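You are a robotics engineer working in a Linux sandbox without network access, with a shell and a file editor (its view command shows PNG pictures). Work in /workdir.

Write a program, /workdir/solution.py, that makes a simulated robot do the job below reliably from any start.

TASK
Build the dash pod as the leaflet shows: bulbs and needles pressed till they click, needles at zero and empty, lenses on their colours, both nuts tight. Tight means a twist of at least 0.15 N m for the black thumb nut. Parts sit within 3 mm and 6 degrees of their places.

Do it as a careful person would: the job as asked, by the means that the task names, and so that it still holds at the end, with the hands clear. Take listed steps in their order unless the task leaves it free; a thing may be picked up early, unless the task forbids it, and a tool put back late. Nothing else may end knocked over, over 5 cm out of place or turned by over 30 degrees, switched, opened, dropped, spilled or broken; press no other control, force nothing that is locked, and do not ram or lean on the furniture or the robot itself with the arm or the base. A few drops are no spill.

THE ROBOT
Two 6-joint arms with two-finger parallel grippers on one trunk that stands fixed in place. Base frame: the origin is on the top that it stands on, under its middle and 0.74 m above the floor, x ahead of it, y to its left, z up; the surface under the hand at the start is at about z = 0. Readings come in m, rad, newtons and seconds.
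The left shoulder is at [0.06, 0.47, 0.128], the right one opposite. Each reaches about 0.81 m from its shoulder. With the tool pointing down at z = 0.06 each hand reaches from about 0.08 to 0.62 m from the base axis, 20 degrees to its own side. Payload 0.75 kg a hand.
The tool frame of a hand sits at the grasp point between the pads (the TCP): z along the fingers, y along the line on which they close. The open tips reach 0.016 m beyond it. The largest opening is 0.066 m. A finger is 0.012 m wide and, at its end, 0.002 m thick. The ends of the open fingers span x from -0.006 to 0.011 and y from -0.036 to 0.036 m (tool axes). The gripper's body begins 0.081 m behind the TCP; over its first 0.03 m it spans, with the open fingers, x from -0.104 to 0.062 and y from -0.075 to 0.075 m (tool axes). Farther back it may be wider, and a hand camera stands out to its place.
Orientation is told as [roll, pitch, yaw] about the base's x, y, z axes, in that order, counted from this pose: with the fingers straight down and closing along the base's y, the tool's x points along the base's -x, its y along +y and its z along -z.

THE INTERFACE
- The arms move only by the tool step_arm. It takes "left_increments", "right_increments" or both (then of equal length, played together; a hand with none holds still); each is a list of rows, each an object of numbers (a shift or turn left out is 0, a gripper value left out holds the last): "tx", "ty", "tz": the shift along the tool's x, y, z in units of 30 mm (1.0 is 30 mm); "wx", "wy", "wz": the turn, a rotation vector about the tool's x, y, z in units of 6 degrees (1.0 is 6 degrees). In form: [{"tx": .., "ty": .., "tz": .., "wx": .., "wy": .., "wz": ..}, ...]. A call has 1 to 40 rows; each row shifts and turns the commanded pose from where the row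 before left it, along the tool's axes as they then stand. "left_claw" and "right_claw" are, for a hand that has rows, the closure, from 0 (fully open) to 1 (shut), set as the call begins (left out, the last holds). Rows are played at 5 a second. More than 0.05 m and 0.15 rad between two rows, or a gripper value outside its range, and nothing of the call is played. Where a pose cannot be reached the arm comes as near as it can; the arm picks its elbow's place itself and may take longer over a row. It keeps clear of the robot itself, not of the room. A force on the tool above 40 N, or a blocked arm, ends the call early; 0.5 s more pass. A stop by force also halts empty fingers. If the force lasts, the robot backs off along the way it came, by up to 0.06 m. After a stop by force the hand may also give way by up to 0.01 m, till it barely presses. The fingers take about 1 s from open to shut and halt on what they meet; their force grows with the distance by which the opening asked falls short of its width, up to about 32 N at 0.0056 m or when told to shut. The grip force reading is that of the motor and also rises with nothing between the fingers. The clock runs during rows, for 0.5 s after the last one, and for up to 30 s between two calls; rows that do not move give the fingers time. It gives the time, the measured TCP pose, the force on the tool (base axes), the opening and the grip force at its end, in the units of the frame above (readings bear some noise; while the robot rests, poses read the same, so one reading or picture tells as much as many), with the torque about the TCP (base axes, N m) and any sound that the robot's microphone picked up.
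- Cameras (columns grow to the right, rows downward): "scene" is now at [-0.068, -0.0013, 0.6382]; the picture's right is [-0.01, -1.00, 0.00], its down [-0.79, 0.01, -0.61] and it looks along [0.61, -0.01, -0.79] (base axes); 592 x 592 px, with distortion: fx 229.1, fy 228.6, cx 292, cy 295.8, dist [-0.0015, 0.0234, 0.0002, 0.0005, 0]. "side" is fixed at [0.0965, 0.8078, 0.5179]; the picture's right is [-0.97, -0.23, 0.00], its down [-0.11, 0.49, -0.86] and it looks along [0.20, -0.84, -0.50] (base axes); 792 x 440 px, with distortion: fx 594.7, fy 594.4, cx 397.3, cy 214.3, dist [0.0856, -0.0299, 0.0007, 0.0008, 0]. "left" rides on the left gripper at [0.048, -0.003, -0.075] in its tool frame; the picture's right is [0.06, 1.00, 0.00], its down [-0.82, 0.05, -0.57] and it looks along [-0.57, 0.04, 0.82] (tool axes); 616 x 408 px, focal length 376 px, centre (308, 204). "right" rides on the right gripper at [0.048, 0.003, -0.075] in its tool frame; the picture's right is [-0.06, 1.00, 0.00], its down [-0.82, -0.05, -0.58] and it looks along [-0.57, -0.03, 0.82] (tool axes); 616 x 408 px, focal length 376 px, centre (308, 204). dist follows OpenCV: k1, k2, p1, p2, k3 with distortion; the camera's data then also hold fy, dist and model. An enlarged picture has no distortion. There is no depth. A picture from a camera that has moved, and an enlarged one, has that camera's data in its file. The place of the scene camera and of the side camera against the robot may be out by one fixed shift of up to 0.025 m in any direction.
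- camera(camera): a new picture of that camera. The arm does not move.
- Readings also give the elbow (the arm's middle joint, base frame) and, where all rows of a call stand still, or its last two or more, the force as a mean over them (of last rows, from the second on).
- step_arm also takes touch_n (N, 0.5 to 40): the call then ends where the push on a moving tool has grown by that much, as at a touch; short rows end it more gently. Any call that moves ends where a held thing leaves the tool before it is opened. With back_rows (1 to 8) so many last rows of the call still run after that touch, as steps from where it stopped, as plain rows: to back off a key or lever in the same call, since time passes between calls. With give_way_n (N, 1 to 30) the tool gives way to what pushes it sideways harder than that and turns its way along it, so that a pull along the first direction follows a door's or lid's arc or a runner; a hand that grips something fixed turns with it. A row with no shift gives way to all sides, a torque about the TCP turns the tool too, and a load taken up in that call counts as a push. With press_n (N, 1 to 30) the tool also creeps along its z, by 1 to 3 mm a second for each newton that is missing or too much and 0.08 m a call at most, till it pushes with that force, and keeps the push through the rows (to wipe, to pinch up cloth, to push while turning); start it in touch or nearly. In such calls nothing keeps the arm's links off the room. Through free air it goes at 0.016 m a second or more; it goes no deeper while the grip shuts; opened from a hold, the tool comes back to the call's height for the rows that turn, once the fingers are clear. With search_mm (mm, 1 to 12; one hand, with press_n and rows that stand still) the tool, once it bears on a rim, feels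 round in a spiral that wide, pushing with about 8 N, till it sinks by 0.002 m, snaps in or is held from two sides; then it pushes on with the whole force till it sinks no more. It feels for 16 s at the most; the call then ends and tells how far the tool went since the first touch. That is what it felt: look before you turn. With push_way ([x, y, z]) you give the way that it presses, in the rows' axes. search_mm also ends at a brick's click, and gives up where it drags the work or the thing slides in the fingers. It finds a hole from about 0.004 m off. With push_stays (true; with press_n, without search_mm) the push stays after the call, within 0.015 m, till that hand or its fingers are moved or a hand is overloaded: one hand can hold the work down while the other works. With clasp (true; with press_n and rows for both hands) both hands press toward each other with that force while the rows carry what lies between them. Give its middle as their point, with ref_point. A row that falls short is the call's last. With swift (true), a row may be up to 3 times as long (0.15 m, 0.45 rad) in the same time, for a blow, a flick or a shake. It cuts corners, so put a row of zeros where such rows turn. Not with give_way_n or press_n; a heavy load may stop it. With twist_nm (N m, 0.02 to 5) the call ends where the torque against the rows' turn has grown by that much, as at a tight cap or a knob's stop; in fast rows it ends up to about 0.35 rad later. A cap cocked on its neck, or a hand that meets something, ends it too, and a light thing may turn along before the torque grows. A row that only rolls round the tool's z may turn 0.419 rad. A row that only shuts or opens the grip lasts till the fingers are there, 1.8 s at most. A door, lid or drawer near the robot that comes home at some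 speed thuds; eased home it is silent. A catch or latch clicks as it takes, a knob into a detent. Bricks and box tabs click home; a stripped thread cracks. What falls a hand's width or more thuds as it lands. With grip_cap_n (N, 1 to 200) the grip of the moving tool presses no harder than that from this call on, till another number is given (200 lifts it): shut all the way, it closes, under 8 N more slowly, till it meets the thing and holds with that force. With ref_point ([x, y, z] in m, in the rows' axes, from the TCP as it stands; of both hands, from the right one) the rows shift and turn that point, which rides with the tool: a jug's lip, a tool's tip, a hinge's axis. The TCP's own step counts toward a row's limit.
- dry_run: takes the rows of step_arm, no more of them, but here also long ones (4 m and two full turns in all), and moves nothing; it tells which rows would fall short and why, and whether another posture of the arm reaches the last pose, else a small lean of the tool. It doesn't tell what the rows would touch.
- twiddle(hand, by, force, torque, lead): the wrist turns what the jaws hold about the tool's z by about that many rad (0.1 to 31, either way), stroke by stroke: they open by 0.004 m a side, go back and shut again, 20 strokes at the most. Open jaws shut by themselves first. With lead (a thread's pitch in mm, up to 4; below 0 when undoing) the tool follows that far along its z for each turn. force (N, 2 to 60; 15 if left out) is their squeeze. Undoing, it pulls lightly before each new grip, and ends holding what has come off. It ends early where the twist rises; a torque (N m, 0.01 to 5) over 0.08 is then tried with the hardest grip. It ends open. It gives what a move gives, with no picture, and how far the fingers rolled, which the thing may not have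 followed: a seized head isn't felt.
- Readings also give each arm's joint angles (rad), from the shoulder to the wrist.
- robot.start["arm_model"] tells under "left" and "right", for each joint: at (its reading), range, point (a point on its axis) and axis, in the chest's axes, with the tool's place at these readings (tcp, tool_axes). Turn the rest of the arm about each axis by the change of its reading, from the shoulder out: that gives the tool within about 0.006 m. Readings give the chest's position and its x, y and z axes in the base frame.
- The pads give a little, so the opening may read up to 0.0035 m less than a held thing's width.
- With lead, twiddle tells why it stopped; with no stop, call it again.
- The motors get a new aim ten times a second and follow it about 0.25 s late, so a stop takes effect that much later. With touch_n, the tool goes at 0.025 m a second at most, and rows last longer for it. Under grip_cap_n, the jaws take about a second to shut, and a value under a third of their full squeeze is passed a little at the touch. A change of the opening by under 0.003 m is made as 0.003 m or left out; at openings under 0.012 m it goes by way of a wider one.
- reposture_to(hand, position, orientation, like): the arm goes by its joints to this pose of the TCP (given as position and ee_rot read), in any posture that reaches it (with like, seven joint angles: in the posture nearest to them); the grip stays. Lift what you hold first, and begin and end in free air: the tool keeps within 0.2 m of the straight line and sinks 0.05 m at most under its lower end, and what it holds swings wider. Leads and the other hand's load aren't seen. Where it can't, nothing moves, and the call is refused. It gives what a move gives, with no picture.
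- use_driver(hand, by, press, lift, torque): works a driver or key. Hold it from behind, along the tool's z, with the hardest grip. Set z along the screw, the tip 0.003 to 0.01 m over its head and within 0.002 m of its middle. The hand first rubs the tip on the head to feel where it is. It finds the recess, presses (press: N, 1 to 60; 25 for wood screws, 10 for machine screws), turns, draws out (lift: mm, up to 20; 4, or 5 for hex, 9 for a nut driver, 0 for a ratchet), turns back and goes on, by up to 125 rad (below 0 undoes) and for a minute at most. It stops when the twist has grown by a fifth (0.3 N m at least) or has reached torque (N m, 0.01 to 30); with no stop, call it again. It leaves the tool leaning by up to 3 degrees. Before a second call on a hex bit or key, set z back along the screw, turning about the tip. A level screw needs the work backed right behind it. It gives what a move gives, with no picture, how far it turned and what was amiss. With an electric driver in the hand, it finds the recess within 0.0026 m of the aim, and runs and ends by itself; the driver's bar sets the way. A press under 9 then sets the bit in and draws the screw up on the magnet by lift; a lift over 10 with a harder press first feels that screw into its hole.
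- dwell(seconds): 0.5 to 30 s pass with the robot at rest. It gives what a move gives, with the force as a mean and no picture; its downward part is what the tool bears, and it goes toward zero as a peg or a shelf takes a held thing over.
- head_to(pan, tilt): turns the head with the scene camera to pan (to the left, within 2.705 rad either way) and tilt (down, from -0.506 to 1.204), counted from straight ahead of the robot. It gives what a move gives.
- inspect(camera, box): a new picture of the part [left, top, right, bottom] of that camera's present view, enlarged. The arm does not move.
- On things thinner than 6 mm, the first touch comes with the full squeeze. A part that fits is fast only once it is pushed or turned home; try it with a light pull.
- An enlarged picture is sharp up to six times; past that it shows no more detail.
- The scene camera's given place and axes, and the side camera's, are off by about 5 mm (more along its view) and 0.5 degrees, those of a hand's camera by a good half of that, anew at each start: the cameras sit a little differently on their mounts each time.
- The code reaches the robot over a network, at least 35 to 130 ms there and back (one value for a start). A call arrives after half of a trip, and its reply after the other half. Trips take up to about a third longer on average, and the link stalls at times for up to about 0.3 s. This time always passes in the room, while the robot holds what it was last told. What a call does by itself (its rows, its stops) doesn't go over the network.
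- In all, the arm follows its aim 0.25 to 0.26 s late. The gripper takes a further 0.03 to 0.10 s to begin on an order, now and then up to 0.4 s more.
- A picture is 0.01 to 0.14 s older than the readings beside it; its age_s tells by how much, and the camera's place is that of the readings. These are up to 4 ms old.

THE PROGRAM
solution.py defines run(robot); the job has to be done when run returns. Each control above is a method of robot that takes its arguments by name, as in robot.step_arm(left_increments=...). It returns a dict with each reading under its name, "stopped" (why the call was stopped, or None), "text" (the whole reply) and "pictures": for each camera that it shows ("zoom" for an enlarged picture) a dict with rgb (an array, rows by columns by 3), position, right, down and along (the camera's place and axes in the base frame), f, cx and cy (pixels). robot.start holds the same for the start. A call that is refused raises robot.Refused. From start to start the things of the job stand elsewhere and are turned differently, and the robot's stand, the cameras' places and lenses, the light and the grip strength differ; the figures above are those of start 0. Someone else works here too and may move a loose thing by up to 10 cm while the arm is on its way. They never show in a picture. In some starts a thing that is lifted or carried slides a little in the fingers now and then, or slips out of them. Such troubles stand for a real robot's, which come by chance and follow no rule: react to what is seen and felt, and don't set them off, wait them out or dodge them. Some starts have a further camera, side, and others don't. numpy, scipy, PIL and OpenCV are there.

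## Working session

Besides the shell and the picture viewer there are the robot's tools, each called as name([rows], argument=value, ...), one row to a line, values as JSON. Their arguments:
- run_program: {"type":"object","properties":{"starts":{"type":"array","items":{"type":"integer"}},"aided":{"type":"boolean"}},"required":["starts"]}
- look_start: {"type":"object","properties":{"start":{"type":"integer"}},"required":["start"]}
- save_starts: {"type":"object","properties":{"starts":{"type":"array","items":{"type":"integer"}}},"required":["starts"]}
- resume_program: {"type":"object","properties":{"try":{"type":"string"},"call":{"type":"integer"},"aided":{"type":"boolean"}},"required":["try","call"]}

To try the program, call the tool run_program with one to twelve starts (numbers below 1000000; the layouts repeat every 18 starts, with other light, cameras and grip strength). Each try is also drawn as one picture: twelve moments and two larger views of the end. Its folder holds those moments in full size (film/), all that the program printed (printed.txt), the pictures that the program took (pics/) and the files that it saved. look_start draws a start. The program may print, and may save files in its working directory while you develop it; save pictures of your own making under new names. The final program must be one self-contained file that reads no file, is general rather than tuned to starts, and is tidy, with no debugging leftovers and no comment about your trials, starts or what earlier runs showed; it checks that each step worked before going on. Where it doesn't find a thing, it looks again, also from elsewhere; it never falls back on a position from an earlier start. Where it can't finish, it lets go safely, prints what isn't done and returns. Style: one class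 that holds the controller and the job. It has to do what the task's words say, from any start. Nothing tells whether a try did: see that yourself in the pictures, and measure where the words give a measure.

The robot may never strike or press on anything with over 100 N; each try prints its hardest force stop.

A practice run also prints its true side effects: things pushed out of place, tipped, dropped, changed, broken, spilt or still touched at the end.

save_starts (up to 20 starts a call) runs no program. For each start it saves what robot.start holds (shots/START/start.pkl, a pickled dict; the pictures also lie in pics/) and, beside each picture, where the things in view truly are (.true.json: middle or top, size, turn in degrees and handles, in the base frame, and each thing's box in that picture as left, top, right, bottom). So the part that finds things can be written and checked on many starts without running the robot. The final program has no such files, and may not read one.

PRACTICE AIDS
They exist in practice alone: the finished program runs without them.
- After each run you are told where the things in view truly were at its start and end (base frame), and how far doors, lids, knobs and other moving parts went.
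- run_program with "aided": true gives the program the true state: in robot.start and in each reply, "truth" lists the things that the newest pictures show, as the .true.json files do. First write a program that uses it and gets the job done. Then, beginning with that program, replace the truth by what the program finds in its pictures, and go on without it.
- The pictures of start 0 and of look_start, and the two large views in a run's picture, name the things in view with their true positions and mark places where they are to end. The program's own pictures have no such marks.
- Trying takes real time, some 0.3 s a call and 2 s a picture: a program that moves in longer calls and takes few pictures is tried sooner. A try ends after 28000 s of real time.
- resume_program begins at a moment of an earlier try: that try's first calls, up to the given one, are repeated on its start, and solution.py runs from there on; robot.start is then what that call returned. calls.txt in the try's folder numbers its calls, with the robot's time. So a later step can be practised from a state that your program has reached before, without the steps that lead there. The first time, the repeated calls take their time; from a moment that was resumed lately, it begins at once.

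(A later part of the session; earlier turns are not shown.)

```bash
cd /workdir; python3 -c "
import json
for s in range(18):
    T={}
    print('== start',s)
    seen=set()
    for c in ['scene','left','right','side']:
        try: d=json.load(open(f'shots/{s}/pics/000_{c}.true.json'))
        except: continue
        for t in d['things']:
            k=(t['name'],tuple(t['centre']))
            if k in seen: continue
            seen.add(k)
            print('  %-18s'%t['name'],t['centre'],t['size'],t['yaw'],t['tilt'],t['foot_top_z'],{k:v for k,v in t.items() if k not in ('name','centre','size','yaw','tilt','foot_top_z','box')} or '')
" | head -330
```

```text
== start 0
  green lamp lens    [0.337, 0.254, 0.027] [0.021, 0.021, 0.031] -94.0 0 [0.012, 0.043] 
  blue lamp lens     [0.315, 0.15, 0.027] [0.021, 0.021, 0.031] -90.0 0 [0.012, 0.043] 
  red lamp lens      [0.383, 0.328, 0.027] [0.021, 0.021, 0.031] 93.0 0 [0.012, 0.043] 
  orange lamp lens   [0.315, 0.202, 0.027] [0.021, 0.021, 0.031] -90.0 0 [0.012, 0.043] 
  speedometer        [0.41, 0.183, 0.027] [0.066, 0.06, 0.03] -90.0 0 [0.012, 0.042] 
  fuel gauge         [0.457, 0.352, 0.023] [0.046, 0.04, 0.03] -56.0 26 [-0.004, 0.049] 
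  dash pod cover     [0.411, -0.248, 0.034] [0.211, 0.11, 0.044] -90.0 0 [0.012, 0.056] 
  dash bulb          [0.275, 0.292, 0.018] [0.012, 0.012, 0.024] 176.0 90 [0.012, 0.024] 
  dash bulb          [0.196, 0.265, 0.012] [0.012, 0.012, 0.024] 180.0 180 [0.0, 0.024] 
  dash bulb          [0.25, 0.215, 0.025] [0.012, 0.012, 0.024] -90.0 0 [0.013, 0.037] 
  dash bulb          [0.223, 0.147, 0.018] [0.012, 0.012, 0.024] 2.0 90 [0.012, 0.024] 
  dash bulb          [0.216, 0.093, 0.018] [0.012, 0.012, 0.024] 51.0 90 [0.012, 0.024] 
  long needle        [0.236, -0.131, 0.017] [0.025, 0.025, 0.01] 52.0 0 [0.012, 0.022] 
  short needle       [0.255, -0.231, 0.017] [0.022, 0.013, 0.01] -90.0 0 [0.012, 0.022] 
  black thumb nut    [0.25, -0.285, 0.019] [0.024, 0.024, 0.014] -90.0 0 [0.012, 0.026] 
  black thumb nut    [0.301, -0.282, 0.019] [0.024, 0.024, 0.014] 83.0 0 [0.012, 0.026] 
== start 1
  green lamp lens    [0.326, 0.201, 0.027] [0.021, 0.021, 0.031] -123.0 0 [0.012, 0.043] 
  blue lamp lens     [0.315, 0.1, 0.027] [0.021, 0.021, 0.031] -90.0 0 [0.012, 0.043] 
  red lamp lens      [0.328, 0.308, 0.015] [0.021, 0.021, 0.031] -135.0 0 [0.0, 0.031] 
  orange lamp lens   [0.315, 0.152, 0.027] [0.021, 0.021, 0.031] -90.0 0 [0.012, 0.043] 
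  speedometer        [0.44, 0.111, 0.027] [0.066, 0.06, 0.03] -140.0 0 [0.012, 0.042] 
  fuel gauge         [0.404, 0.311, 0.021] [0.046, 0.04, 0.03] -109.0 18 [-0.002, 0.044] 
  dash pod cover     [0.411, -0.298, 0.034] [0.211, 0.11, 0.044] -90.0 0 [0.012, 0.056] 
  dash bulb          [0.19, 0.235, 0.006] [0.012, 0.012, 0.024] 162.0 90 [-0.001, 0.013] 
  dash bulb          [0.224, 0.219, 0.018] [0.012, 0.012, 0.024] -82.0 90 [0.011, 0.025] 
  dash bulb          [0.22, 0.155, 0.018] [0.012, 0.012, 0.024] 167.0 90 [0.011, 0.025] 
  dash bulb          [0.194, 0.12, 0.006] [0.012, 0.012, 0.024] 147.0 90 [-0.001, 0.013] 
  dash bulb          [0.235, 0.066, 0.018] [0.012, 0.012, 0.024] -105.0 90 [0.011, 0.025] 
  long needle        [0.217, -0.179, 0.017] [0.025, 0.025, 0.01] 140.0 0 [0.012, 0.022] 
  short needle       [0.251, -0.283, 0.017] [0.022, 0.013, 0.01] -177.0 0 [0.012, 0.022] 
  black thumb nut    [0.251, -0.397, 0.019] [0.024, 0.024, 0.014] 119.0 0 [0.012, 0.026] 
  black thumb nut    [0.326, -0.4, 0.019] [0.024, 0.024, 0.014] -128.0 0 [0.012, 0.026] 
== start 2
  green lamp lens    [0.361, 0.221, 0.027] [0.021, 0.021, 0.031] 21.0 0 [0.012, 0.043] 
  blue lamp lens     [0.295, 0.082, 0.027] [0.021, 0.021, 0.031] -2.0 0 [0.012, 0.043] 
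  red lamp lens      [0.29, 0.251, 0.027] [0.021, 0.021, 0.031] -5.0 0 [0.012, 0.043] 
  orange lamp lens   [0.33, 0.178, 0.027] [0.021, 0.021, 0.031] -50.0 0 [0.012, 0.043] 
  speedometer        [0.426, 0.112, 0.027] [0.066, 0.06, 0.03] 89.0 0 [0.012, 0.042] 
  fuel gauge         [0.446, 0.194, 0.027] [0.046, 0.04, 0.03] -134.0 0 [0.012, 0.042] 
  dash pod cover     [0.411, -0.298, 0.034] [0.211, 0.11, 0.044] -90.0 0 [0.012, 0.056] 
  dash bulb          [0.246, 0.277, 0.018] [0.012, 0.012, 0.024] 8.0 90 [0.012, 0.024] 
  dash bulb          [0.229, 0.205, 0.018] [0.012, 0.012, 0.024] 13.0 90 [0.012, 0.024] 
  dash bulb          [0.213, 0.13, 0.018] [0.012, 0.012, 0.024] 27.0 90 [0.012, 0.024] 
  dash bulb          [0.145, 0.2, 0.006] [0.012, 0.012, 0.024] -34.0 90 [-0.003, 0.014] 
  dash bulb          [0.236, 0.043, 0.018] [0.012, 0.012, 0.024] 123.0 90 [0.012, 0.024] 
  long needle        [0.211, -0.144, 0.017] [0.025, 0.025, 0.01] -142.0 0 [0.012, 0.022] 
  short needle       [0.26, -0.225, 0.017] [0.022, 0.013, 0.01] -48.0 0 [0.012, 0.022] 
  black thumb nut    [0.228, -0.321, 0.019] [0.024, 0.024, 0.014] 35.0 0 [0.012, 0.026] 
  black thumb nut    [0.321, -0.301, 0.019] [0.024, 0.024, 0.014] -50.0 0 [0.012, 0.026] 
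== start 3
  green lamp lens    [0.345, 0.353, 0.027] [0.021, 0.021, 0.031] -5.0 0 [0.012, 0.043] 
  blue lamp lens     [0.311, 0.24, 0.027] [0.021, 0.021, 0.031] 27.0 0 [0.012, 0.043] 
  red lamp lens      [0.307, 0.466, 0.01] [0.021, 0.021, 0.031] 2.0 90 [-0.003, 0.023] 
  orange lamp lens   [0.315, 0.302, 0.027] [0.021, 0.021, 0.031] -90.0 0 [0.012, 0.043] 
  speedometer        [0.41, 0.283, 0.027] [0.066, 0.06, 0.03] -90.0 0 [0.012, 0.042] 
  fuel gauge         [0.403, 0.436, 0.027] [0.046, 0.04, 0.03] -60.0 0 [0.012, 0.042] 
  dash pod cover     [0.447, -0.243, 0.031] [0.211, 0.11, 0.044] 4.0 7 [-0.002, 0.065] 
  dash bulb          [0.256, 0.428, 0.018] [0.012, 0.012, 0.024] -86.0 90 [0.011, 0.025] 
  dash bulb          [0.201, 0.314, 0.006] [0.012, 0.012, 0.024] -154.0 90 [-0.001, 0.013] 
  dash bulb          [0.215, 0.265, 0.018] [0.012, 0.012, 0.024] 45.0 90 [0.011, 0.025] 
  dash bulb          [0.25, 0.275, 0.025] [0.012, 0.012, 0.024] -90.0 0 [0.013, 0.037] 
  dash bulb          [0.224, 0.207, 0.018] [0.012, 0.012, 0.024] -23.0 90 [0.011, 0.025] 
  long needle        [0.171, 0.017, 0.005] [0.025, 0.025, 0.01] -56.0 0 [0.0, 0.01] 
  short needle       [0.255, -0.069, 0.017] [0.022, 0.013, 0.01] -150.0 0 [0.012, 0.022] 
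  black thumb nut    [0.255, -0.205, 0.019] [0.024, 0.024, 0.014] 11.0 0 [0.012, 0.026] 
  black thumb nut    [0.309, -0.183, 0.019] [0.024, 0.024, 0.014] -175.0 0 [0.012, 0.026] 
== start 4
  green lamp lens    [0.33, 0.313, 0.027] [0.021, 0.021, 0.031] 5.0 0 [0.012, 0.043] 
  blue lamp lens     [0.315, 0.2, 0.027] [0.021, 0.021, 0.031] -90.0 0 [0.012, 0.043] 
  red lamp lens      [0.368, 0.413, 0.01] [0.021, 0.021, 0.031] 1.0 90 [-0.005, 0.025] 
  orange lamp lens   [0.315, 0.252, 0.027] [0.021, 0.021, 0.031] -90.0 0 [0.012, 0.043] 
  speedometer        [0.41, 0.233, 0.027] [0.066, 0.06, 0.03] -90.0 0 [0.012, 0.042] 
  fuel gauge         [0.448, 0.31, 0.027] [0.046, 0.04, 0.03] 88.0 0 [0.012, 0.042] 
  dash pod cover     [0.411, -0.198, 0.034] [0.211, 0.11, 0.044] -90.0 0 [0.012, 0.056] 
  dash bulb          [0.249, 0.383, 0.018] [0.012, 0.012, 0.024] 1.0 90 [0.012, 0.024] 
  dash bulb          [0.219, 0.318, 0.018] [0.012, 0.012, 0.024] 15.0 90 [0.012, 0.024] 
  dash bulb          [0.278, 0.248, 0.018] [0.012, 0.012, 0.024] -123.0 90 [0.012, 0.024] 
  dash bulb          [0.214, 0.267, 0.018] [0.012, 0.012, 0.024] 51.0 90 [0.012, 0.024] 
  dash bulb          [0.213, 0.181, 0.018] [0.012, 0.012, 0.024] -2.0 90 [0.012, 0.024] 
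  long needle        [0.249, -0.124, 0.017] [0.025, 0.025, 0.01] -90.0 0 [0.012, 0.022] 
  short needle       [0.286, -0.166, 0.017] [0.022, 0.013, 0.01] -90.0 0 [0.012, 0.022] 
  black thumb nut    [0.259, -0.282, 0.019] [0.024, 0.024, 0.014] 44.0 0 [0.012, 0.026] 
  black thumb nut    [0.305, -0.299, 0.019] [0.024, 0.024, 0.014] -37.0 0 [0.012, 0.026] 
== start 5
  green lamp lens    [0.326, 0.342, 0.027] [0.021, 0.021, 0.031] -165.0 0 [0.012, 0.043] 
  blue lamp lens     [0.258, 0.214, 0.027] [0.021, 0.021, 0.031] -136.0 0 [0.012, 0.043] 
  red lamp lens      [0.298, 0.421, 0.01] [0.021, 0.021, 0.031] -4.0 90 [-0.005, 0.025] 
  orange lamp lens   [0.249, 0.276, 0.027] [0.021, 0.021, 0.031] 51.0 0 [0.012, 0.043] 
  speedometer        [0.343, 0.232, 0.027] [0.066, 0.06, 0.03] -172.0 0 [0.012, 0.042] 
  fuel gauge         [0.384, 0.362, 0.027] [0.046, 0.04, 0.03] -37.0 0 [0.012, 0.042] 
  dash pod cover     [0.398, -0.276, 0.032] [0.211, 0.11, 0.044] 176.0 6 [-0.002, 0.066] 
  dash bulb          [0.217, 0.406, 0.006] [0.012, 0.012, 0.024] -127.0 90 [0.0, 0.012] 
  dash bulb          [0.199, 0.363, 0.018] [0.012, 0.012, 0.024] -89.0 90 [0.011, 0.024] 
  dash bulb          [0.166, 0.272, 0.018] [0.012, 0.012, 0.024] -67.0 90 [0.011, 0.025] 
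  dash bulb          [0.2, 0.225, 0.025] [0.012, 0.012, 0.024] -90.0 0 [0.013, 0.037] 
  dash bulb          [0.168, 0.159, 0.018] [0.012, 0.012, 0.024] 28.0 90 [0.011, 0.025] 
  long needle        [0.171, -0.088, 0.017] [0.025, 0.025, 0.01] 118.0 0 [0.012, 0.022] 
  short needle       [0.216, -0.113, 0.017] [0.022, 0.013, 0.01] -111.0 0 [0.012, 0.022] 
  black thumb nut    [0.202, -0.204, 0.019] [0.024, 0.024, 0.014] -130.0 0 [0.012, 0.026] 
  black thumb nut    [0.255, -0.255, 0.019] [0.024, 0.024, 0.014] -90.0 0 [0.012, 0.026] 
== start 6
  green lamp lens    [0.383, 0.31, 0.027] [0.021, 0.021, 0.031] 115.0 0 [0.012, 0.043] 
  blue lamp lens     [0.315, 0.2, 0.027] [0.021, 0.021, 0.031] -90.0 0 [0.012, 0.043] 
  red lamp lens      [0.374, 0.363, 0.027] [0.021, 0.021, 0.031] 79.0 0 [0.012, 0.043] 
  orange lamp lens   [0.315, 0.252, 0.027] [0.021, 0.021, 0.031] -90.0 0 [0.012, 0.043] 
  speedometer        [0.42, 0.23, 0.027] [0.066, 0.06, 0.03] -36.0 0 [0.012, 0.042] 
  fuel gauge         [0.437, 0.316, 0.027] [0.046, 0.04, 0.03] 104.0 0 [0.012, 0.042] 
  dash pod cover     [0.411, -0.198, 0.034] [0.211, 0.11, 0.044] -90.0 0 [0.012, 0.056] 
  dash bulb          [0.263, 0.376, 0.018] [0.012, 0.012, 0.024] 1.0 90 [0.012, 0.024] 
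  dash bulb          [0.25, 0.305, 0.025] [0.012, 0.012, 0.024] -90.0 0 [0.013, 0.037] 
  dash bulb          [0.22, 0.285, 0.018] [0.012, 0.012, 0.024] -87.0 90 [0.012, 0.024] 
  dash bulb          [0.25, 0.225, 0.025] [0.012, 0.012, 0.024] -90.0 0 [0.013, 0.037] 
  dash bulb          [0.273, 0.153, 0.018] [0.012, 0.012, 0.024] 10.0 90 [0.012, 0.024] 
  long needle        [0.255, -0.098, 0.017] [0.025, 0.025, 0.01] -177.0 0 [0.012, 0.022] 
  short needle       [0.255, -0.181, 0.017] [0.022, 0.013, 0.01] -90.0 0 [0.012, 0.022] 
  black thumb nut    [0.265, -0.233, 0.019] [0.024, 0.024, 0.014] -69.0 0 [0.012, 0.026] 
  black thumb nut    [0.31, -0.227, 0.019] [0.024, 0.024, 0.014] 77.0 0 [0.012, 0.026] 
== start 7
  green lamp lens    [0.424, 0.26, 0.027] [0.021, 0.021, 0.031] -6.0 0 [0.012, 0.043] 
  blue lamp lens     [0.315, 0.15, 0.027] [0.021, 0.021, 0.031] -90.0 0 [0.012, 0.043] 
  red lamp lens      [0.417, 0.334, 0.027] [0.021, 0.021, 0.031] -154.0 0 [0.012, 0.043] 
  orange lamp lens   [0.314, 0.231, 0.027] [0.021, 0.021, 0.031] 79.0 0 [0.012, 0.043] 
  speedometer        [0.41, 0.183, 0.027] [0.066, 0.06, 0.03] -90.0 0 [0.012, 0.042] 
  fuel gauge         [0.292, 0.337, 0.027] [0.046, 0.04, 0.03] -98.0 0 [0.012, 0.042] 
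  dash pod cover     [0.411, -0.248, 0.034] [0.211, 0.11, 0.044] -90.0 0 [0.012, 0.056] 
  dash bulb          [0.25, 0.295, 0.025] [0.012, 0.012, 0.024] -90.0 0 [0.013, 0.037] 
  dash bulb          [0.25, 0.255, 0.025] [0.012, 0.012, 0.024] -90.0 0 [0.013, 0.037] 
  dash bulb          [0.25, 0.215, 0.025] [0.012, 0.012, 0.024] -90.0 0 [0.013, 0.037] 
  dash bulb          [0.227, 0.161, 0.018] [0.012, 0.012, 0.024] 8.0 90 [0.012, 0.024] 
  dash bulb          [0.25, 0.135, 0.025] [0.012, 0.012, 0.024] -90.0 0 [0.013, 0.037] 
  long needle        [0.251, -0.147, 0.017] [0.025, 0.025, 0.01] -171.0 0 [0.012, 0.022] 
  short needle       [0.288, -0.247, 0.017] [0.022, 0.013, 0.01] 139.0 0 [0.012, 0.022] 
  black thumb nut    [0.191, -0.266, 0.012] [0.024, 0.024, 0.014] 88.0 90 [-0.005, 0.029] 
  black thumb nut    [0.321, -0.339, 0.019] [0.024, 0.024, 0.014] -111.0 0 [0.012, 0.026] 
== start 8
  green lamp lens    [0.334, 0.289, 0.027] [0.021, 0.021, 0.031] 158.0 0 [0.012, 0.043] 
  blue lamp lens     [0.315, 0.2, 0.027] [0.021, 0.021, 0.031] -90.0 0 [0.012, 0.043] 
  red lamp lens      [0.33, 0.405, 0.015] [0.021, 0.021, 0.031] 127.0 0 [0.0, 0.031] 
  orange lamp lens   [0.315, 0.252, 0.027] [0.021, 0.021, 0.031] -90.0 0 [0.012, 0.043] 
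  speedometer        [0.446, 0.212, 0.027] [0.066, 0.06, 0.03] 149.0 0 [0.012, 0.042] 
  fuel gauge         [0.427, 0.378, 0.027] [0.046, 0.04, 0.03] 178.0 0 [0.012, 0.042] 
  dash pod cover     [0.411, -0.198, 0.034] [0.211, 0.11, 0.044] -90.0 0 [0.012, 0.056] 
  dash bulb          [0.242, 0.381, 0.018] [0.012, 0.012, 0.024] 22.0 90 [0.012, 0.024] 
  dash bulb          [0.25, 0.305, 0.025] [0.012, 0.012, 0.024] -90.0 0 [0.013, 0.037] 
  dash bulb          [0.224, 0.268, 0.018] [0.012, 0.012, 0.024] 13.0 90 [0.012, 0.024] 
  dash bulb          [0.25, 0.225, 0.025] [0.012, 0.012, 0.024] -90.0 0 [0.013, 0.037] 
  dash bulb          [0.213, 0.174, 0.018] [0.012, 0.012, 0.024] 4.0 90 [0.012, 0.024] 
  long needle        [0.249, -0.124, 0.017] [0.025, 0.025, 0.01] -90.0 0 [0.012, 0.022] 
  short needle       [0.255, -0.181, 0.017] [0.022, 0.013, 0.01] -90.0 0 [0.012, 0.022] 
  black thumb nut    [0.216, -0.289, 0.019] [0.024, 0.024, 0.014] 162.0 0 [0.012, 0.026] 
  black thumb nut    [0.318, -0.282, 0.019] [0.024, 0.024, 0.014] 174.0 0 [0.012, 0.026] 
== start 9
  green lamp lens    [0.265, 0.251, 0.027] [0.021, 0.021, 0.031] 66.0 0 [0.012, 0.043] 
  blue lamp lens     [0.215, 0.15, 0.027] [0.021, 0.021, 0.031] -90.0 0 [0.012, 0.043] 
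  red lamp lens      [0.287, 0.312, 0.027] [0.021, 0.021, 0.031] -104.0 0 [0.012, 0.043] 
  orange lamp lens   [0.215, 0.202, 0.027] [0.021, 0.021, 0.031] -90.0 0 [0.012, 0.043] 
  speedometer        [0.291, 0.162, 0.027] [0.066, 0.06, 0.03] -134.0 0 [0.012, 0.042] 
  fuel gauge         [0.361, 0.341, 0.027] [0.046, 0.04, 0.03] 135.0 0 [0.012, 0.042] 
  dash pod cover     [0.311, -0.248, 0.034] [0.211, 0.11, 0.044] -90.0 0 [0.012, 0.056] 
  dash bulb          [0.103, 0.336, 0.006] [0.012, 0.012, 0.024] 8.0 90 [-0.001, 0.013] 
  dash bulb          [0.12, 0.236, 0.018] [0.012, 0.012, 0.024] 54.0 90 [0.012, 0.024] 
  dash bulb          [0.175, 0.185, 0.018] [0.012, 0.012, 0.024] 55.0 90 [0.011, 0.025] 
  dash bulb          [0.099, 0.173, 0.006] [0.012, 0.012, 0.024] 155.0 90 [-0.001, 0.013] 
  dash bulb          [0.15, 0.135, 0.025] [0.012, 0.012, 0.024] -90.0 0 [0.013, 0.037] 
  long needle        [0.149, -0.174, 0.017] [0.025, 0.025, 0.01] -90.0 0 [0.012, 0.022] 
  short needle       [0.189, -0.199, 0.017] [0.022, 0.013, 0.01] 95.0 0 [0.012, 0.022] 
  black thumb nut    [0.139, -0.346, 0.019] [0.024, 0.024, 0.014] 180.0 0 [0.012, 0.026] 
  black thumb nut    [0.207, -0.269, 0.019] [0.024, 0.024, 0.014] 9.0 0 [0.012, 0.026] 
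== start 10
  green lamp lens    [0.326, 0.24, 0.027] [0.021, 0.021, 0.031] -112.0 0 [0.012, 0.043] 
  blue lamp lens     [0.315, 0.15, 0.027] [0.021, 0.021, 0.031] -90.0 0 [0.012, 0.043] 
  red lamp lens      [0.38, 0.332, 0.027] [0.021, 0.021, 0.031] 27.0 0 [0.012, 0.043] 
  orange lamp lens   [0.315, 0.202, 0.027] [0.021, 0.021, 0.031] -90.0 0 [0.012, 0.043] 
  speedometer        [0.43, 0.166, 0.027] [0.066, 0.06, 0.03] 51.0 0 [0.012, 0.042] 
  fuel gauge         [0.508, 0.283, 0.021] [0.046, 0.04, 0.03] -131.0 21 [-0.003, 0.046] 
  dash pod cover     [0.411, -0.248, 0.034] [0.211, 0.11, 0.044] -90.0 0 [0.012, 0.056] 
  dash bulb          [0.196, 0.322, 0.006] [0.012, 0.012, 0.024] 24.0 90 [-0.001, 0.013] 
  dash bulb          [0.272, 0.269, 0.018] [0.012, 0.012, 0.024] 1.0 90 [0.011, 0.025] 
  dash bulb          [0.273, 0.211, 0.018] [0.012, 0.012, 0.024] -23.0 90 [0.011, 0.025] 
  dash bulb          [0.218, 0.176, 0.018] [0.012, 0.012, 0.024] 77.0 90 [0.011, 0.025] 
  dash bulb          [0.225, 0.125, 0.018] [0.012, 0.012, 0.024] 6.0 90 [0.011, 0.025] 
  long needle        [0.186, -0.208, 0.005] [0.025, 0.025, 0.01] 97.0 180 [0.0, 0.01] 
  short needle       [0.266, -0.195, 0.017] [0.022, 0.013, 0.01] 41.0 0 [0.012, 0.022] 
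  black thumb nut    [0.242, -0.357, 0.019] [0.024, 0.024, 0.014] -1.0 0 [0.012, 0.026] 
  black thumb nut    [0.295, -0.33, 0.019] [0.024, 0.024, 0.014] -48.0 0 [0.012, 0.026] 
== start 11
  green lamp lens    [0.32, 0.392, 0.027] [0.021, 0.021, 0.031] -47.0 0 [0.012, 0.043] 
  blue lamp lens     [0.315, 0.25, 0.027] [0.021, 0.021, 0.031] -90.0 0 [0.012, 0.043] 
  red lamp lens      [0.291, 0.467, 0.01] [0.021, 0.021, 0.031] 0.0 90 [-0.005, 0.025] 
  orange lamp lens   [0.357, 0.339, 0.027] [0.021, 0.021, 0.031] -175.0 0 [0.012, 0.043] 
  speedometer        [0.381, 0.263, 0.027] [0.066, 0.06, 0.03] -22.0 0 [0.012, 0.042] 
  fuel gauge         [0.505, 0.405, 0.021] [0.046, 0.04, 0.03] -93.0 24 [-0.001, 0.044] 
  dash pod cover     [0.411, -0.148, 0.034] [0.211, 0.11, 0.044] -90.0 0 [0.012, 0.056] 
  dash bulb          [0.245, 0.433, 0.018] [0.012, 0.012, 0.024] -37.0 90 [0.012, 0.024] 
  dash bulb          [0.276, 0.377, 0.018] [0.012, 0.012, 0.024] -45.0 90 [0.012, 0.024] 
  dash bulb          [0.165, 0.35, 0.006] [0.012, 0.012, 0.024] 146.0 90 [-0.003, 0.014] 
  dash bulb          [0.273, 0.311, 0.018] [0.012, 0.012, 0.024] 40.0 90 [0.012, 0.024] 
  dash bulb          [0.227, 0.277, 0.018] [0.012, 0.012, 0.024] 23.0 90 [0.012, 0.024] 
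  long needle        [0.216, -0.067, 0.017] [0.025, 0.025, 0.01] -26.0 0 [0.012, 0.022] 
  short needle       [0.277, -0.147, 0.017] [0.022, 0.013, 0.01] -162.0 0 [0.012, 0.022] 
  black thumb nut    [0.212, -0.184, 0.019] [0.024, 0.024, 0.014] -150.0 0 [0.012, 0.026] 
  black thumb nut    [0.312, -0.233, 0.019] [0.024, 0.024, 0.014] 136.0 0 [0.012, 0.026] 
== start 12
  green lamp lens    [0.287, 0.283, 0.027] [0.021, 0.021, 0.031] 34.0 0 [0.012, 0.043] 
  blue lamp lens     [0.265, 0.15, 0.027] [0.021, 0.021, 0.031] -90.0 0 [0.012, 0.043] 
  red lamp lens      [0.326, 0.338, 0.027] [0.021, 0.021, 0.031] 118.0 0 [0.012, 0.043] 
  orange lamp lens   [0.253, 0.224, 0.027] [0.021, 0.021, 0.031] -163.0 0 [0.012, 0.043] 
  speedometer        [0.345, 0.2, 0.027] [0.066, 0.06, 0.03] -108.0 0 [0.012, 0.042] 
  fuel gauge         [0.433, 0.355, 0.022] [0.046, 0.04, 0.03] 72.0 21 [-0.002, 0.046] 
  dash pod cover     [0.347, -0.27, 0.034] [0.211, 0.11, 0.044] 90.0 0 [0.012, 0.056] 
  dash bulb          [0.212, 0.348, 0.006] [0.012, 0.012, 0.024] -177.0 90 [0.0, 0.012] 
  dash bulb          [0.2, 0.255, 0.025] [0.012, 0.012, 0.024] -90.0 0 [0.013, 0.037] 
  dash bulb          [0.172, 0.192, 0.018] [0.012, 0.012, 0.024] 33.0 90 [0.011, 0.025] 
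  dash bulb          [0.2, 0.175, 0.025] [0.012, 0.012, 0.024] -90.0 0 [0.013, 0.037] 
  dash bulb          [0.228, 0.145, 0.018] [0.012, 0.012, 0.024] 75.0 90 [0.011, 0.025] 
  long needle        [0.14, -0.074, 0.005] [0.025, 0.025, 0.01] 21.0 0 [0.0, 0.01] 
  short needle       [0.207, -0.147, 0.017] [0.022, 0.013, 0.01] 99.0 0 [0.012, 0.022] 
  black thumb nut    [0.2, -0.285, 0.019] [0.024, 0.024, 0.014] -90.0 0 [0.012, 0.026] 
  black thumb nut    [0.255, -0.305, 0.019] [0.024, 0.024, 0.014] -90.0 0 [0.012, 0.026] 
== start 13
  green lamp lens    [0.302, 0.217, 0.027] [0.021, 0.021, 0.031] -67.0 0 [0.012, 0.043] 
  blue lamp lens     [0.315, 0.1, 0.027] [0.021, 0.021, 0.031] -90.0 0 [0.012, 0.043] 
  red lamp lens      [0.315, 0.256, 0.027] [0.021, 0.021, 0.031] -90.0 0 [0.012, 0.043] 
  orange lamp lens   [0.315, 0.152, 0.027] [0.021, 0.021, 0.031] -90.0 0 [0.012, 0.043] 
  speedometer        [0.433, 0.114, 0.027] [0.066, 0.06, 0.03] -81.0 0 [0.012, 0.042] 
  fuel gauge         [0.385, 0.263, 0.027] [0.046, 0.04, 0.03] 145.0 0 [0.012, 0.042] 
  dash pod cover     [0.493, -0.369, 0.031] [0.211, 0.11, 0.044] 9.0 6 [-0.003, 0.064] 
  dash bulb          [0.278, 0.261, 0.018] [0.012, 0.012, 0.024] 9.0 90 [0.011, 0.025] 
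  dash bulb          [0.25, 0.205, 0.025] [0.012, 0.012, 0.024] -90.0 0 [0.013, 0.037] 
  dash bulb          [0.25, 0.165, 0.025] [0.012, 0.012, 0.024] -90.0 0 [0.013, 0.037] 
  dash bulb          [0.2, 0.107, 0.009] [0.012, 0.012, 0.024] 152.0 126 [-0.003, 0.022] 
  dash bulb          [0.193, 0.086, 0.006] [0.012, 0.012, 0.024] 150.0 90 [-0.001, 0.013] 
  long needle        [0.193, -0.189, 0.005] [0.025, 0.025, 0.01] -7.0 0 [0.0, 0.01] 
  short needle       [0.285, -0.252, 0.017] [0.022, 0.013, 0.01] 111.0 0 [0.012, 0.022] 
  black thumb nut    [0.192, -0.326, 0.012] [0.024, 0.024, 0.014] 96.0 90 [0.0, 0.024] 
  black thumb nut    [0.323, -0.446, 0.007] [0.024, 0.024, 0.014] 3.0 180 [0.0, 0.014] 
== start 14
  green lamp lens    [0.354, 0.287, 0.027] [0.021, 0.021, 0.031] 98.0 0 [0.012, 0.043] 
  blue lamp lens     [0.315, 0.15, 0.027] [0.021, 0.021, 0.031] -90.0 0 [0.012, 0.043] 
  red lamp lens      [0.394, 0.306, 0.027] [0.021, 0.021, 0.031] -157.0 0 [0.012, 0.043] 
  orange lamp lens   [0.304, 0.211, 0.027] [0.021, 0.021, 0.031] 138.0 0 [0.012, 0.043] 
  speedometer        [0.395, 0.186, 0.027] [0.066, 0.06, 0.03] 20.0 0 [0.012, 0.042] 
  fuel gauge         [0.449, 0.295, 0.027] [0.046, 0.04, 0.03] 80.0 0 [0.012, 0.042] 
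  dash pod cover     [0.411, -0.248, 0.034] [0.211, 0.11, 0.044] -90.0 0 [0.012, 0.056] 
  dash bulb          [0.217, 0.36, 0.006] [0.012, 0.012, 0.024] 65.0 90 [0.0, 0.012] 
  dash bulb          [0.25, 0.255, 0.025] [0.012, 0.012, 0.024] -90.0 0 [0.013, 0.037] 
  dash bulb          [0.25, 0.215, 0.025] [0.012, 0.012, 0.024] -90.0 0 [0.013, 0.037] 
  dash bulb          [0.25, 0.175, 0.025] [0.012, 0.012, 0.024] -90.0 0 [0.013, 0.037] 
  dash bulb          [0.217, 0.091, 0.018] [0.012, 0.012, 0.024] -2.0 90 [0.012, 0.024] 
  long needle        [0.249, -0.174, 0.017] [0.025, 0.025, 0.01] -90.0 0 [0.012, 0.022] 
  short needle       [0.278, -0.217, 0.017] [0.022, 0.013, 0.01] 131.0 0 [0.012, 0.022] 
  black thumb nut    [0.214, -0.283, 0.019] [0.024, 0.024, 0.014] -83.0 0 [0.012, 0.026] 
  black thumb nut    [0.326, -0.35, 0.019] [0.024, 0.024, 0.014] -153.0 0 [0.012, 0.026] 
== start 15
  green lamp lens    [0.357, 0.332, 0.027] [0.021, 0.021, 0.031] -41.0 0 [0.012, 0.043] 
  blue lamp lens     [0.265, 0.2, 0.027] [0.021, 0.021, 0.031] -90.0 0 [0.012, 0.043] 
  red lamp lens      [0.317, 0.356, 0.027] [0.021, 0.021, 0.031] 179.0 0 [0.012, 0.043] 
  orange lamp lens   [0.265, 0.252, 0.027] [0.021, 0.021, 0.031] -90.0 0 [0.012, 0.043] 
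  speedometer        [0.36, 0.233, 0.027] [0.066, 0.06, 0.03] -90.0 0 [0.012, 0.042] 
  fuel gauge         [0.428, 0.404, 0.022] [0.046, 0.04, 0.03] -79.0 23 [-0.002, 0.046] 
  dash pod cover     [0.361, -0.198, 0.034] [0.211, 0.11, 0.044] -90.0 0 [0.012, 0.056] 
  dash bulb          [0.211, 0.368, 0.018] [0.012, 0.012, 0.024] 57.0 90 [0.011, 0.025] 
  dash bulb          [0.2, 0.305, 0.025] [0.012, 0.012, 0.024] -90.0 0 [0.013, 0.037] 
  dash bulb          [0.2, 0.265, 0.025] [0.012, 0.012, 0.024] -90.0 0 [0.013, 0.037] 
  dash bulb          [0.175, 0.228, 0.018] [0.012, 0.012, 0.024] 74.0 90 [0.012, 0.024] 
  dash bulb          [0.192, 0.139, 0.018] [0.012, 0.012, 0.024] -77.0 90 [0.011, 0.025] 
  long needle        [0.206, -0.109, 0.017] [0.025, 0.025, 0.01] 22.0 0 [0.012, 0.022] 
  short needle       [0.205, -0.181, 0.017] [0.022, 0.013, 0.01] -90.0 0 [0.012, 0.022] 
  black thumb nut    [0.167, -0.256, 0.019] [0.024, 0.024, 0.014] -29.0 0 [0.012, 0.026] 
  black thumb nut    [0.255, -0.218, 0.019] [0.024, 0.024, 0.014] 32.0 0 [0.012, 0.026] 
== start 16
  green lamp lens    [0.294, 0.193, 0.027] [0.021, 0.021, 0.031] -132.0 0 [0.012, 0.043] 
  blue lamp lens     [0.303, 0.116, 0.027] [0.021, 0.021, 0.031] 20.0 0 [0.012, 0.043] 
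  red lamp lens      [0.349, 0.289, 0.027] [0.021, 0.021, 0.031] 32.0 0 [0.012, 0.043] 
  orange lamp lens   [0.315, 0.152, 0.027] [0.021, 0.021, 0.031] -90.0 0 [0.012, 0.043] 
  speedometer        [0.41, 0.133, 0.027] [0.066, 0.06, 0.03] -90.0 0 [0.012, 0.042] 
  fuel gauge         [0.37, 0.234, 0.027] [0.046, 0.04, 0.03] 163.0 0 [0.012, 0.042] 
  dash pod cover     [0.411, -0.298, 0.034] [0.211, 0.11, 0.044] -90.0 0 [0.012, 0.056] 
  dash bulb          [0.236, 0.309, 0.006] [0.012, 0.012, 0.024] 82.0 90 [-0.001, 0.013] 
  dash bulb          [0.25, 0.205, 0.025] [0.012, 0.012, 0.024] -90.0 0 [0.013, 0.037] 
  dash bulb          [0.226, 0.134, 0.018] [0.012, 0.012, 0.024] -42.0 90 [0.012, 0.024] 
  dash bulb          [0.25, 0.125, 0.025] [0.012, 0.012, 0.024] -90.0 0 [0.013, 0.037] 
  dash bulb          [0.25, 0.085, 0.025] [0.012, 0.012, 0.024] -90.0 0 [0.013, 0.037] 
  long needle        [0.249, -0.21, 0.017] [0.025, 0.025, 0.01] 60.0 0 [0.012, 0.022] 
  short needle       [0.244, -0.296, 0.017] [0.022, 0.013, 0.01] -140.0 0 [0.012, 0.022] 
  black thumb nut    [0.241, -0.38, 0.019] [0.024, 0.024, 0.014] 34.0 0 [0.012, 0.026] 
  black thumb nut    [0.319, -0.403, 0.019] [0.024, 0.024, 0.014] 50.0 0 [0.012, 0.026] 
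== start 17
  green lamp lens    [0.266, 0.253, 0.027] [0.021, 0.021, 0.031] -165.0 0 [0.012, 0.043] 
  blue lamp lens     [0.191, 0.138, 0.027] [0.021, 0.021, 0.031] 32.0 0 [0.012, 0.043] 
  red lamp lens      [0.222, 0.36, 0.015] [0.021, 0.021, 0.031] -60.0 0 [0.0, 0.031] 
  orange lamp lens   [0.215, 0.202, 0.027] [0.021, 0.021, 0.031] -90.0 0 [0.012, 0.043] 
  speedometer        [0.351, 0.212, 0.027] [0.066, 0.06, 0.03] 176.0 0 [0.012, 0.042] 
  fuel gauge         [0.409, 0.335, 0.021] [0.046, 0.04, 0.03] 73.0 22 [-0.003, 0.044] 
  dash pod cover     [0.311, -0.248, 0.034] [0.211, 0.11, 0.044] -90.0 0 [0.012, 0.056] 
  dash bulb          [0.16, 0.372, 0.006] [0.012, 0.012, 0.024] 175.0 90 [-0.003, 0.014] 
  dash bulb          [0.078, 0.306, 0.006] [0.012, 0.012, 0.024] -133.0 90 [-0.003, 0.014] 
  dash bulb          [0.092, 0.157, 0.006] [0.012, 0.012, 0.024] -167.0 90 [-0.001, 0.013] 
  dash bulb          [0.15, 0.175, 0.025] [0.012, 0.012, 0.024] -90.0 0 [0.013, 0.037] 
  dash bulb          [0.113, 0.114, 0.018] [0.012, 0.012, 0.024] 61.0 90 [0.011, 0.025] 
  long needle        [0.137, -0.166, 0.017] [0.025, 0.025, 0.01] 85.0 0 [0.012, 0.022] 
  short needle       [0.174, -0.23, 0.017] [0.022, 0.013, 0.01] 81.0 0 [0.012, 0.022] 
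  black thumb nut    [0.124, -0.274, 0.019] [0.024, 0.024, 0.014] -154.0 0 [0.012, 0.026] 
  black thumb nut    [0.229, -0.303, 0.019] [0.024, 0.024, 0.014] -92.0 0 [0.012, 0.026] 
```

View /workdir/runs/002_start1/pics/000_side.png

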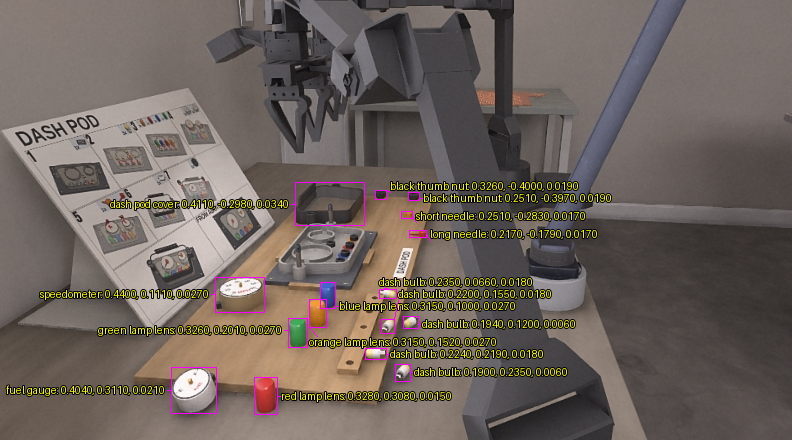

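```bash
cd /workdir; cat > solution.py <<'EOF'
import numpy as np, pickle
from scipy.spatial.transform import Rotation as Rot
R0=np.diag([-1.,1,-1])
def pose(r,h):
    return np.array(r[h+'_position']), Rot.from_euler('xyz',r[h+'_ee_rot']).as_matrix()@R0
def rows(p,R,p1,R1):
    rv=Rot.from_matrix(R.T@R1).as_rotvec()
    n=int(max(1,np.ceil(np.linalg.norm(p1-p)/0.04),np.ceil(np.linalg.norm(rv)/0.12)))
    out=[]
    for i in range(n):
        Ri=R@Rot.from_rotvec(rv*i/n).as_matrix()
        t=Ri.T@(p1-p)/n/0.03; w=rv/n/np.radians(6)
        out.append(dict(tx=t[0],ty=t[1],tz=t[2],wx=w[0],wy=w[1],wz=w[2]))
    return out
def run(robot):
    print([a for a in dir(robot) if not a.startswith('_')])
    r=robot.start
    if 'truth' in r: print(r['truth'])
    for h,t in (('left',[0.25,0.40,0.25]),('right',[0.25,-0.40,0.25])):
        p,R=pose(r,h)
        r=robot.step_arm(**{h+'_increments':rows(p,R,np.array(t),R0)})
        print(r['text']); print(list(r.keys()), list(r['pictures'].keys()))
    r=robot.head_to(pan=0,tilt=0.8); print(r['text'],list(r['pictures'].keys()))
    r=robot.camera(camera='scene'); print(r['text'], r.keys())
    for box in ([200,195,350,345],[210,200,280,270],[270,200,340,270],[210,250,280,320],[270,250,340,320],[240,300,340,400],[160,300,260,400],[320,300,420,400]):
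        r=robot.inspect(camera='scene',box=box); z=r['pictures']['zoom']; print(r['text'],z['rgb'].shape,{k:v for k,v in z.items() if k!='rgb'})
    r=robot.inspect(camera='side',box=[0,20,320,340])
    r=robot.camera(camera='left');r=robot.camera(camera='right')
EOF
```

```text
(no output)
```

run_program(starts=[0], aided=true)

```text
start 0: the program ran to its end; ended at 7 s after 15 calls; force stops 0; side effects: none; picture: runs/003_start0/film.png
truly, at the start (base frame, m): green lamp lens middle [0.337, 0.254, 0.027], turned -94.0 degrees; blue lamp lens middle [0.315, 0.15, 0.027], turned -90.0 degrees; red lamp lens middle [0.383, 0.328, 0.027], turned 93.0 degrees; orange lamp lens middle [0.315, 0.202, 0.027], turned -90.0 degrees; speedometer middle [0.41, 0.183, 0.027], turned -90.0 degrees; fuel gauge middle [0.457, 0.352, 0.023], turned -56.0 degrees; dash pod cover middle [0.411, -0.248, 0.034], turned -90.0 degrees; dash bulb middle [0.275, 0.292, 0.018], turned 176.0 degrees; dash bulb middle [0.196, 0.265, 0.012], turned 180.0 degrees; dash bulb middle [0.25, 0.215, 0.025], turned -90.0 degrees; dash bulb middle [0.223, 0.147, 0.018], turned 2.0 degrees; dash bulb middle [0.216, 0.093, 0.018], turned 51.0 degrees; long needle middle [0.236, -0.131, 0.017], turned 52.0 degrees; short needle middle [0.255, -0.231, 0.017], turned -90.0 degrees; black thumb nut middle [0.25, -0.285, 0.019], turned -90.0 degrees; black thumb nut middle [0.301, -0.282, 0.019], turned 83.0 degrees
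truly, at the end (base frame, m): green lamp lens middle [0.337, 0.254, 0.027], turned -94.0 degrees; blue lamp lens middle [0.315, 0.15, 0.027], turned -90.0 degrees; red lamp lens middle [0.383, 0.328, 0.027], turned 93.0 degrees; orange lamp lens middle [0.315, 0.202, 0.027], turned -90.0 degrees; speedometer middle [0.41, 0.183, 0.027], turned -90.0 degrees; fuel gauge middle [0.457, 0.352, 0.023], turned -56.0 degrees; dash pod cover middle [0.411, -0.248, 0.034], turned -90.0 degrees; dash bulb middle [0.275, 0.292, 0.018], turned 176.0 degrees; dash bulb middle [0.196, 0.265, 0.012], turned 180.0 degrees; dash bulb middle [0.25, 0.215, 0.025], turned -90.0 degrees; dash bulb middle [0.223, 0.147, 0.018], turned 2.0 degrees; dash bulb middle [0.216, 0.093, 0.018], turned 51.0 degrees; long needle middle [0.236, -0.131, 0.017], turned 52.0 degrees; short needle middle [0.255, -0.231, 0.017], turned -90.0 degrees; black thumb nut middle [0.25, -0.285, 0.019], turned -90.0 degrees; black thumb nut middle [0.301, -0.282, 0.019], turned 83.0 degrees
ed', 'text', 'taken', 'truth', 'pictures'])
3.94 times; it has an f, cx and cy of its own (592, 592, 3) {'position': array([-5.960e-02,  1.000e-04,  6.492e-01]), 'right': array([ 0.0012, -1.    ,  0.    ]), 'down': array([-0.7187, -0.0009, -0.6953]), 'along': array([ 0.6953,  0.0009, -0.7187]), 'f': 902.2, 'cx': 362.8, 'cy': 397.7, 'age_s': 0.136}
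8.44 times; it has an f, cx and cy of its own (592, 592, 3) {'position': array([-5.960e-02,  1.000e-04,  6.492e-01]), 'right': array([ 0.0012, -1.    ,  0.    ]), 'down': array([-0.7187, -0.0009, -0.6953]), 'along': array([ 0.6953,  0.0009, -0.7187]), 'f': 1932.7, 'cx': 692.5, 'cy': 810.0, 'age_s': 0.123}
8.44 times; it has an f, cx and cy of its own (592, 592, 3) {'position': array([-5.960e-02,  1.000e-04,  6.492e-01]), 'right': array([ 0.0012, -1.    ,  0.    ]), 'down': array([-0.7187, -0.0009, -0.6953]), 'along': array([ 0.6953,  0.0009, -0.7187]), 'f': 1932.7, 'cx': 186.1, 'cy': 810.0, 'age_s': 0.119}
8.44 times; it has an f, cx and cy of its own (592, 592, 3) {'position': array([-5.960e-02,  1.000e-04,  6.492e-01]), 'right': array([ 0.0012, -1.    ,  0.    ]), 'down': array([-0.7187, -0.0009, -0.6953]), 'along': array([ 0.6953,  0.0009, -0.7187]), 'f': 1932.7, 'cx': 692.5, 'cy': 387.4, 'age_s': 0.139}
8.44 times; it has an f, cx and cy of its own (592, 592, 3) {'position': array([-5.960e-02,  1.000e-04,  6.492e-01]), 'right': array([ 0.0012, -1.    ,  0.    ]), 'down': array([-0.7187, -0.0009, -0.6953]), 'along': array([ 0.6953,  0.0009, -0.7187]), 'f': 1932.7, 'cx': 186.1, 'cy': 387.4, 'age_s': 0.136}
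5.91 times; it has an f, cx and cy of its own (592, 592, 3) {'position': array([-5.960e-02,  1.000e-04,  6.492e-01]), 'right': array([ 0.0012, -1.    ,  0.    ]), 'down': array([-0.7187, -0.0009, -0.6953]), 'along': array([ 0.6953,  0.0009, -0.7187]), 'f': 1354.3, 'cx': 307.8, 'cy': -24.9, 'age_s': 0.133}
5.91 times; it has an f, cx and cy of its own (592, 592, 3) {'position': array([-5.960e-02,  1.000e-04,  6.492e-01]), 'right': array([ 0.0012, -1.    ,  0.    ]), 'down': array([-0.7187, -0.0009, -0.6953]), 'along': array([ 0.6953,  0.0009, -0.7187]), 'f': 1354.3, 'cx': 780.3, 'cy': -24.9, 'age_s': 0.119}
5.91 times; it has an f, cx and cy of its own (592, 592, 3) {'position': array([-5.960e-02,  1.000e-04,  6.492e-01]), 'right': array([ 0.0012, -1.    ,  0.    ]), 'down': array([-0.7187, -0.0009, -0.6953]), 'along': array([ 0.6953,  0.0009, -0.7187]), 'f': 1354.3, 'cx': -164.2, 'cy': -24.9, 'age_s': 0.116}
```

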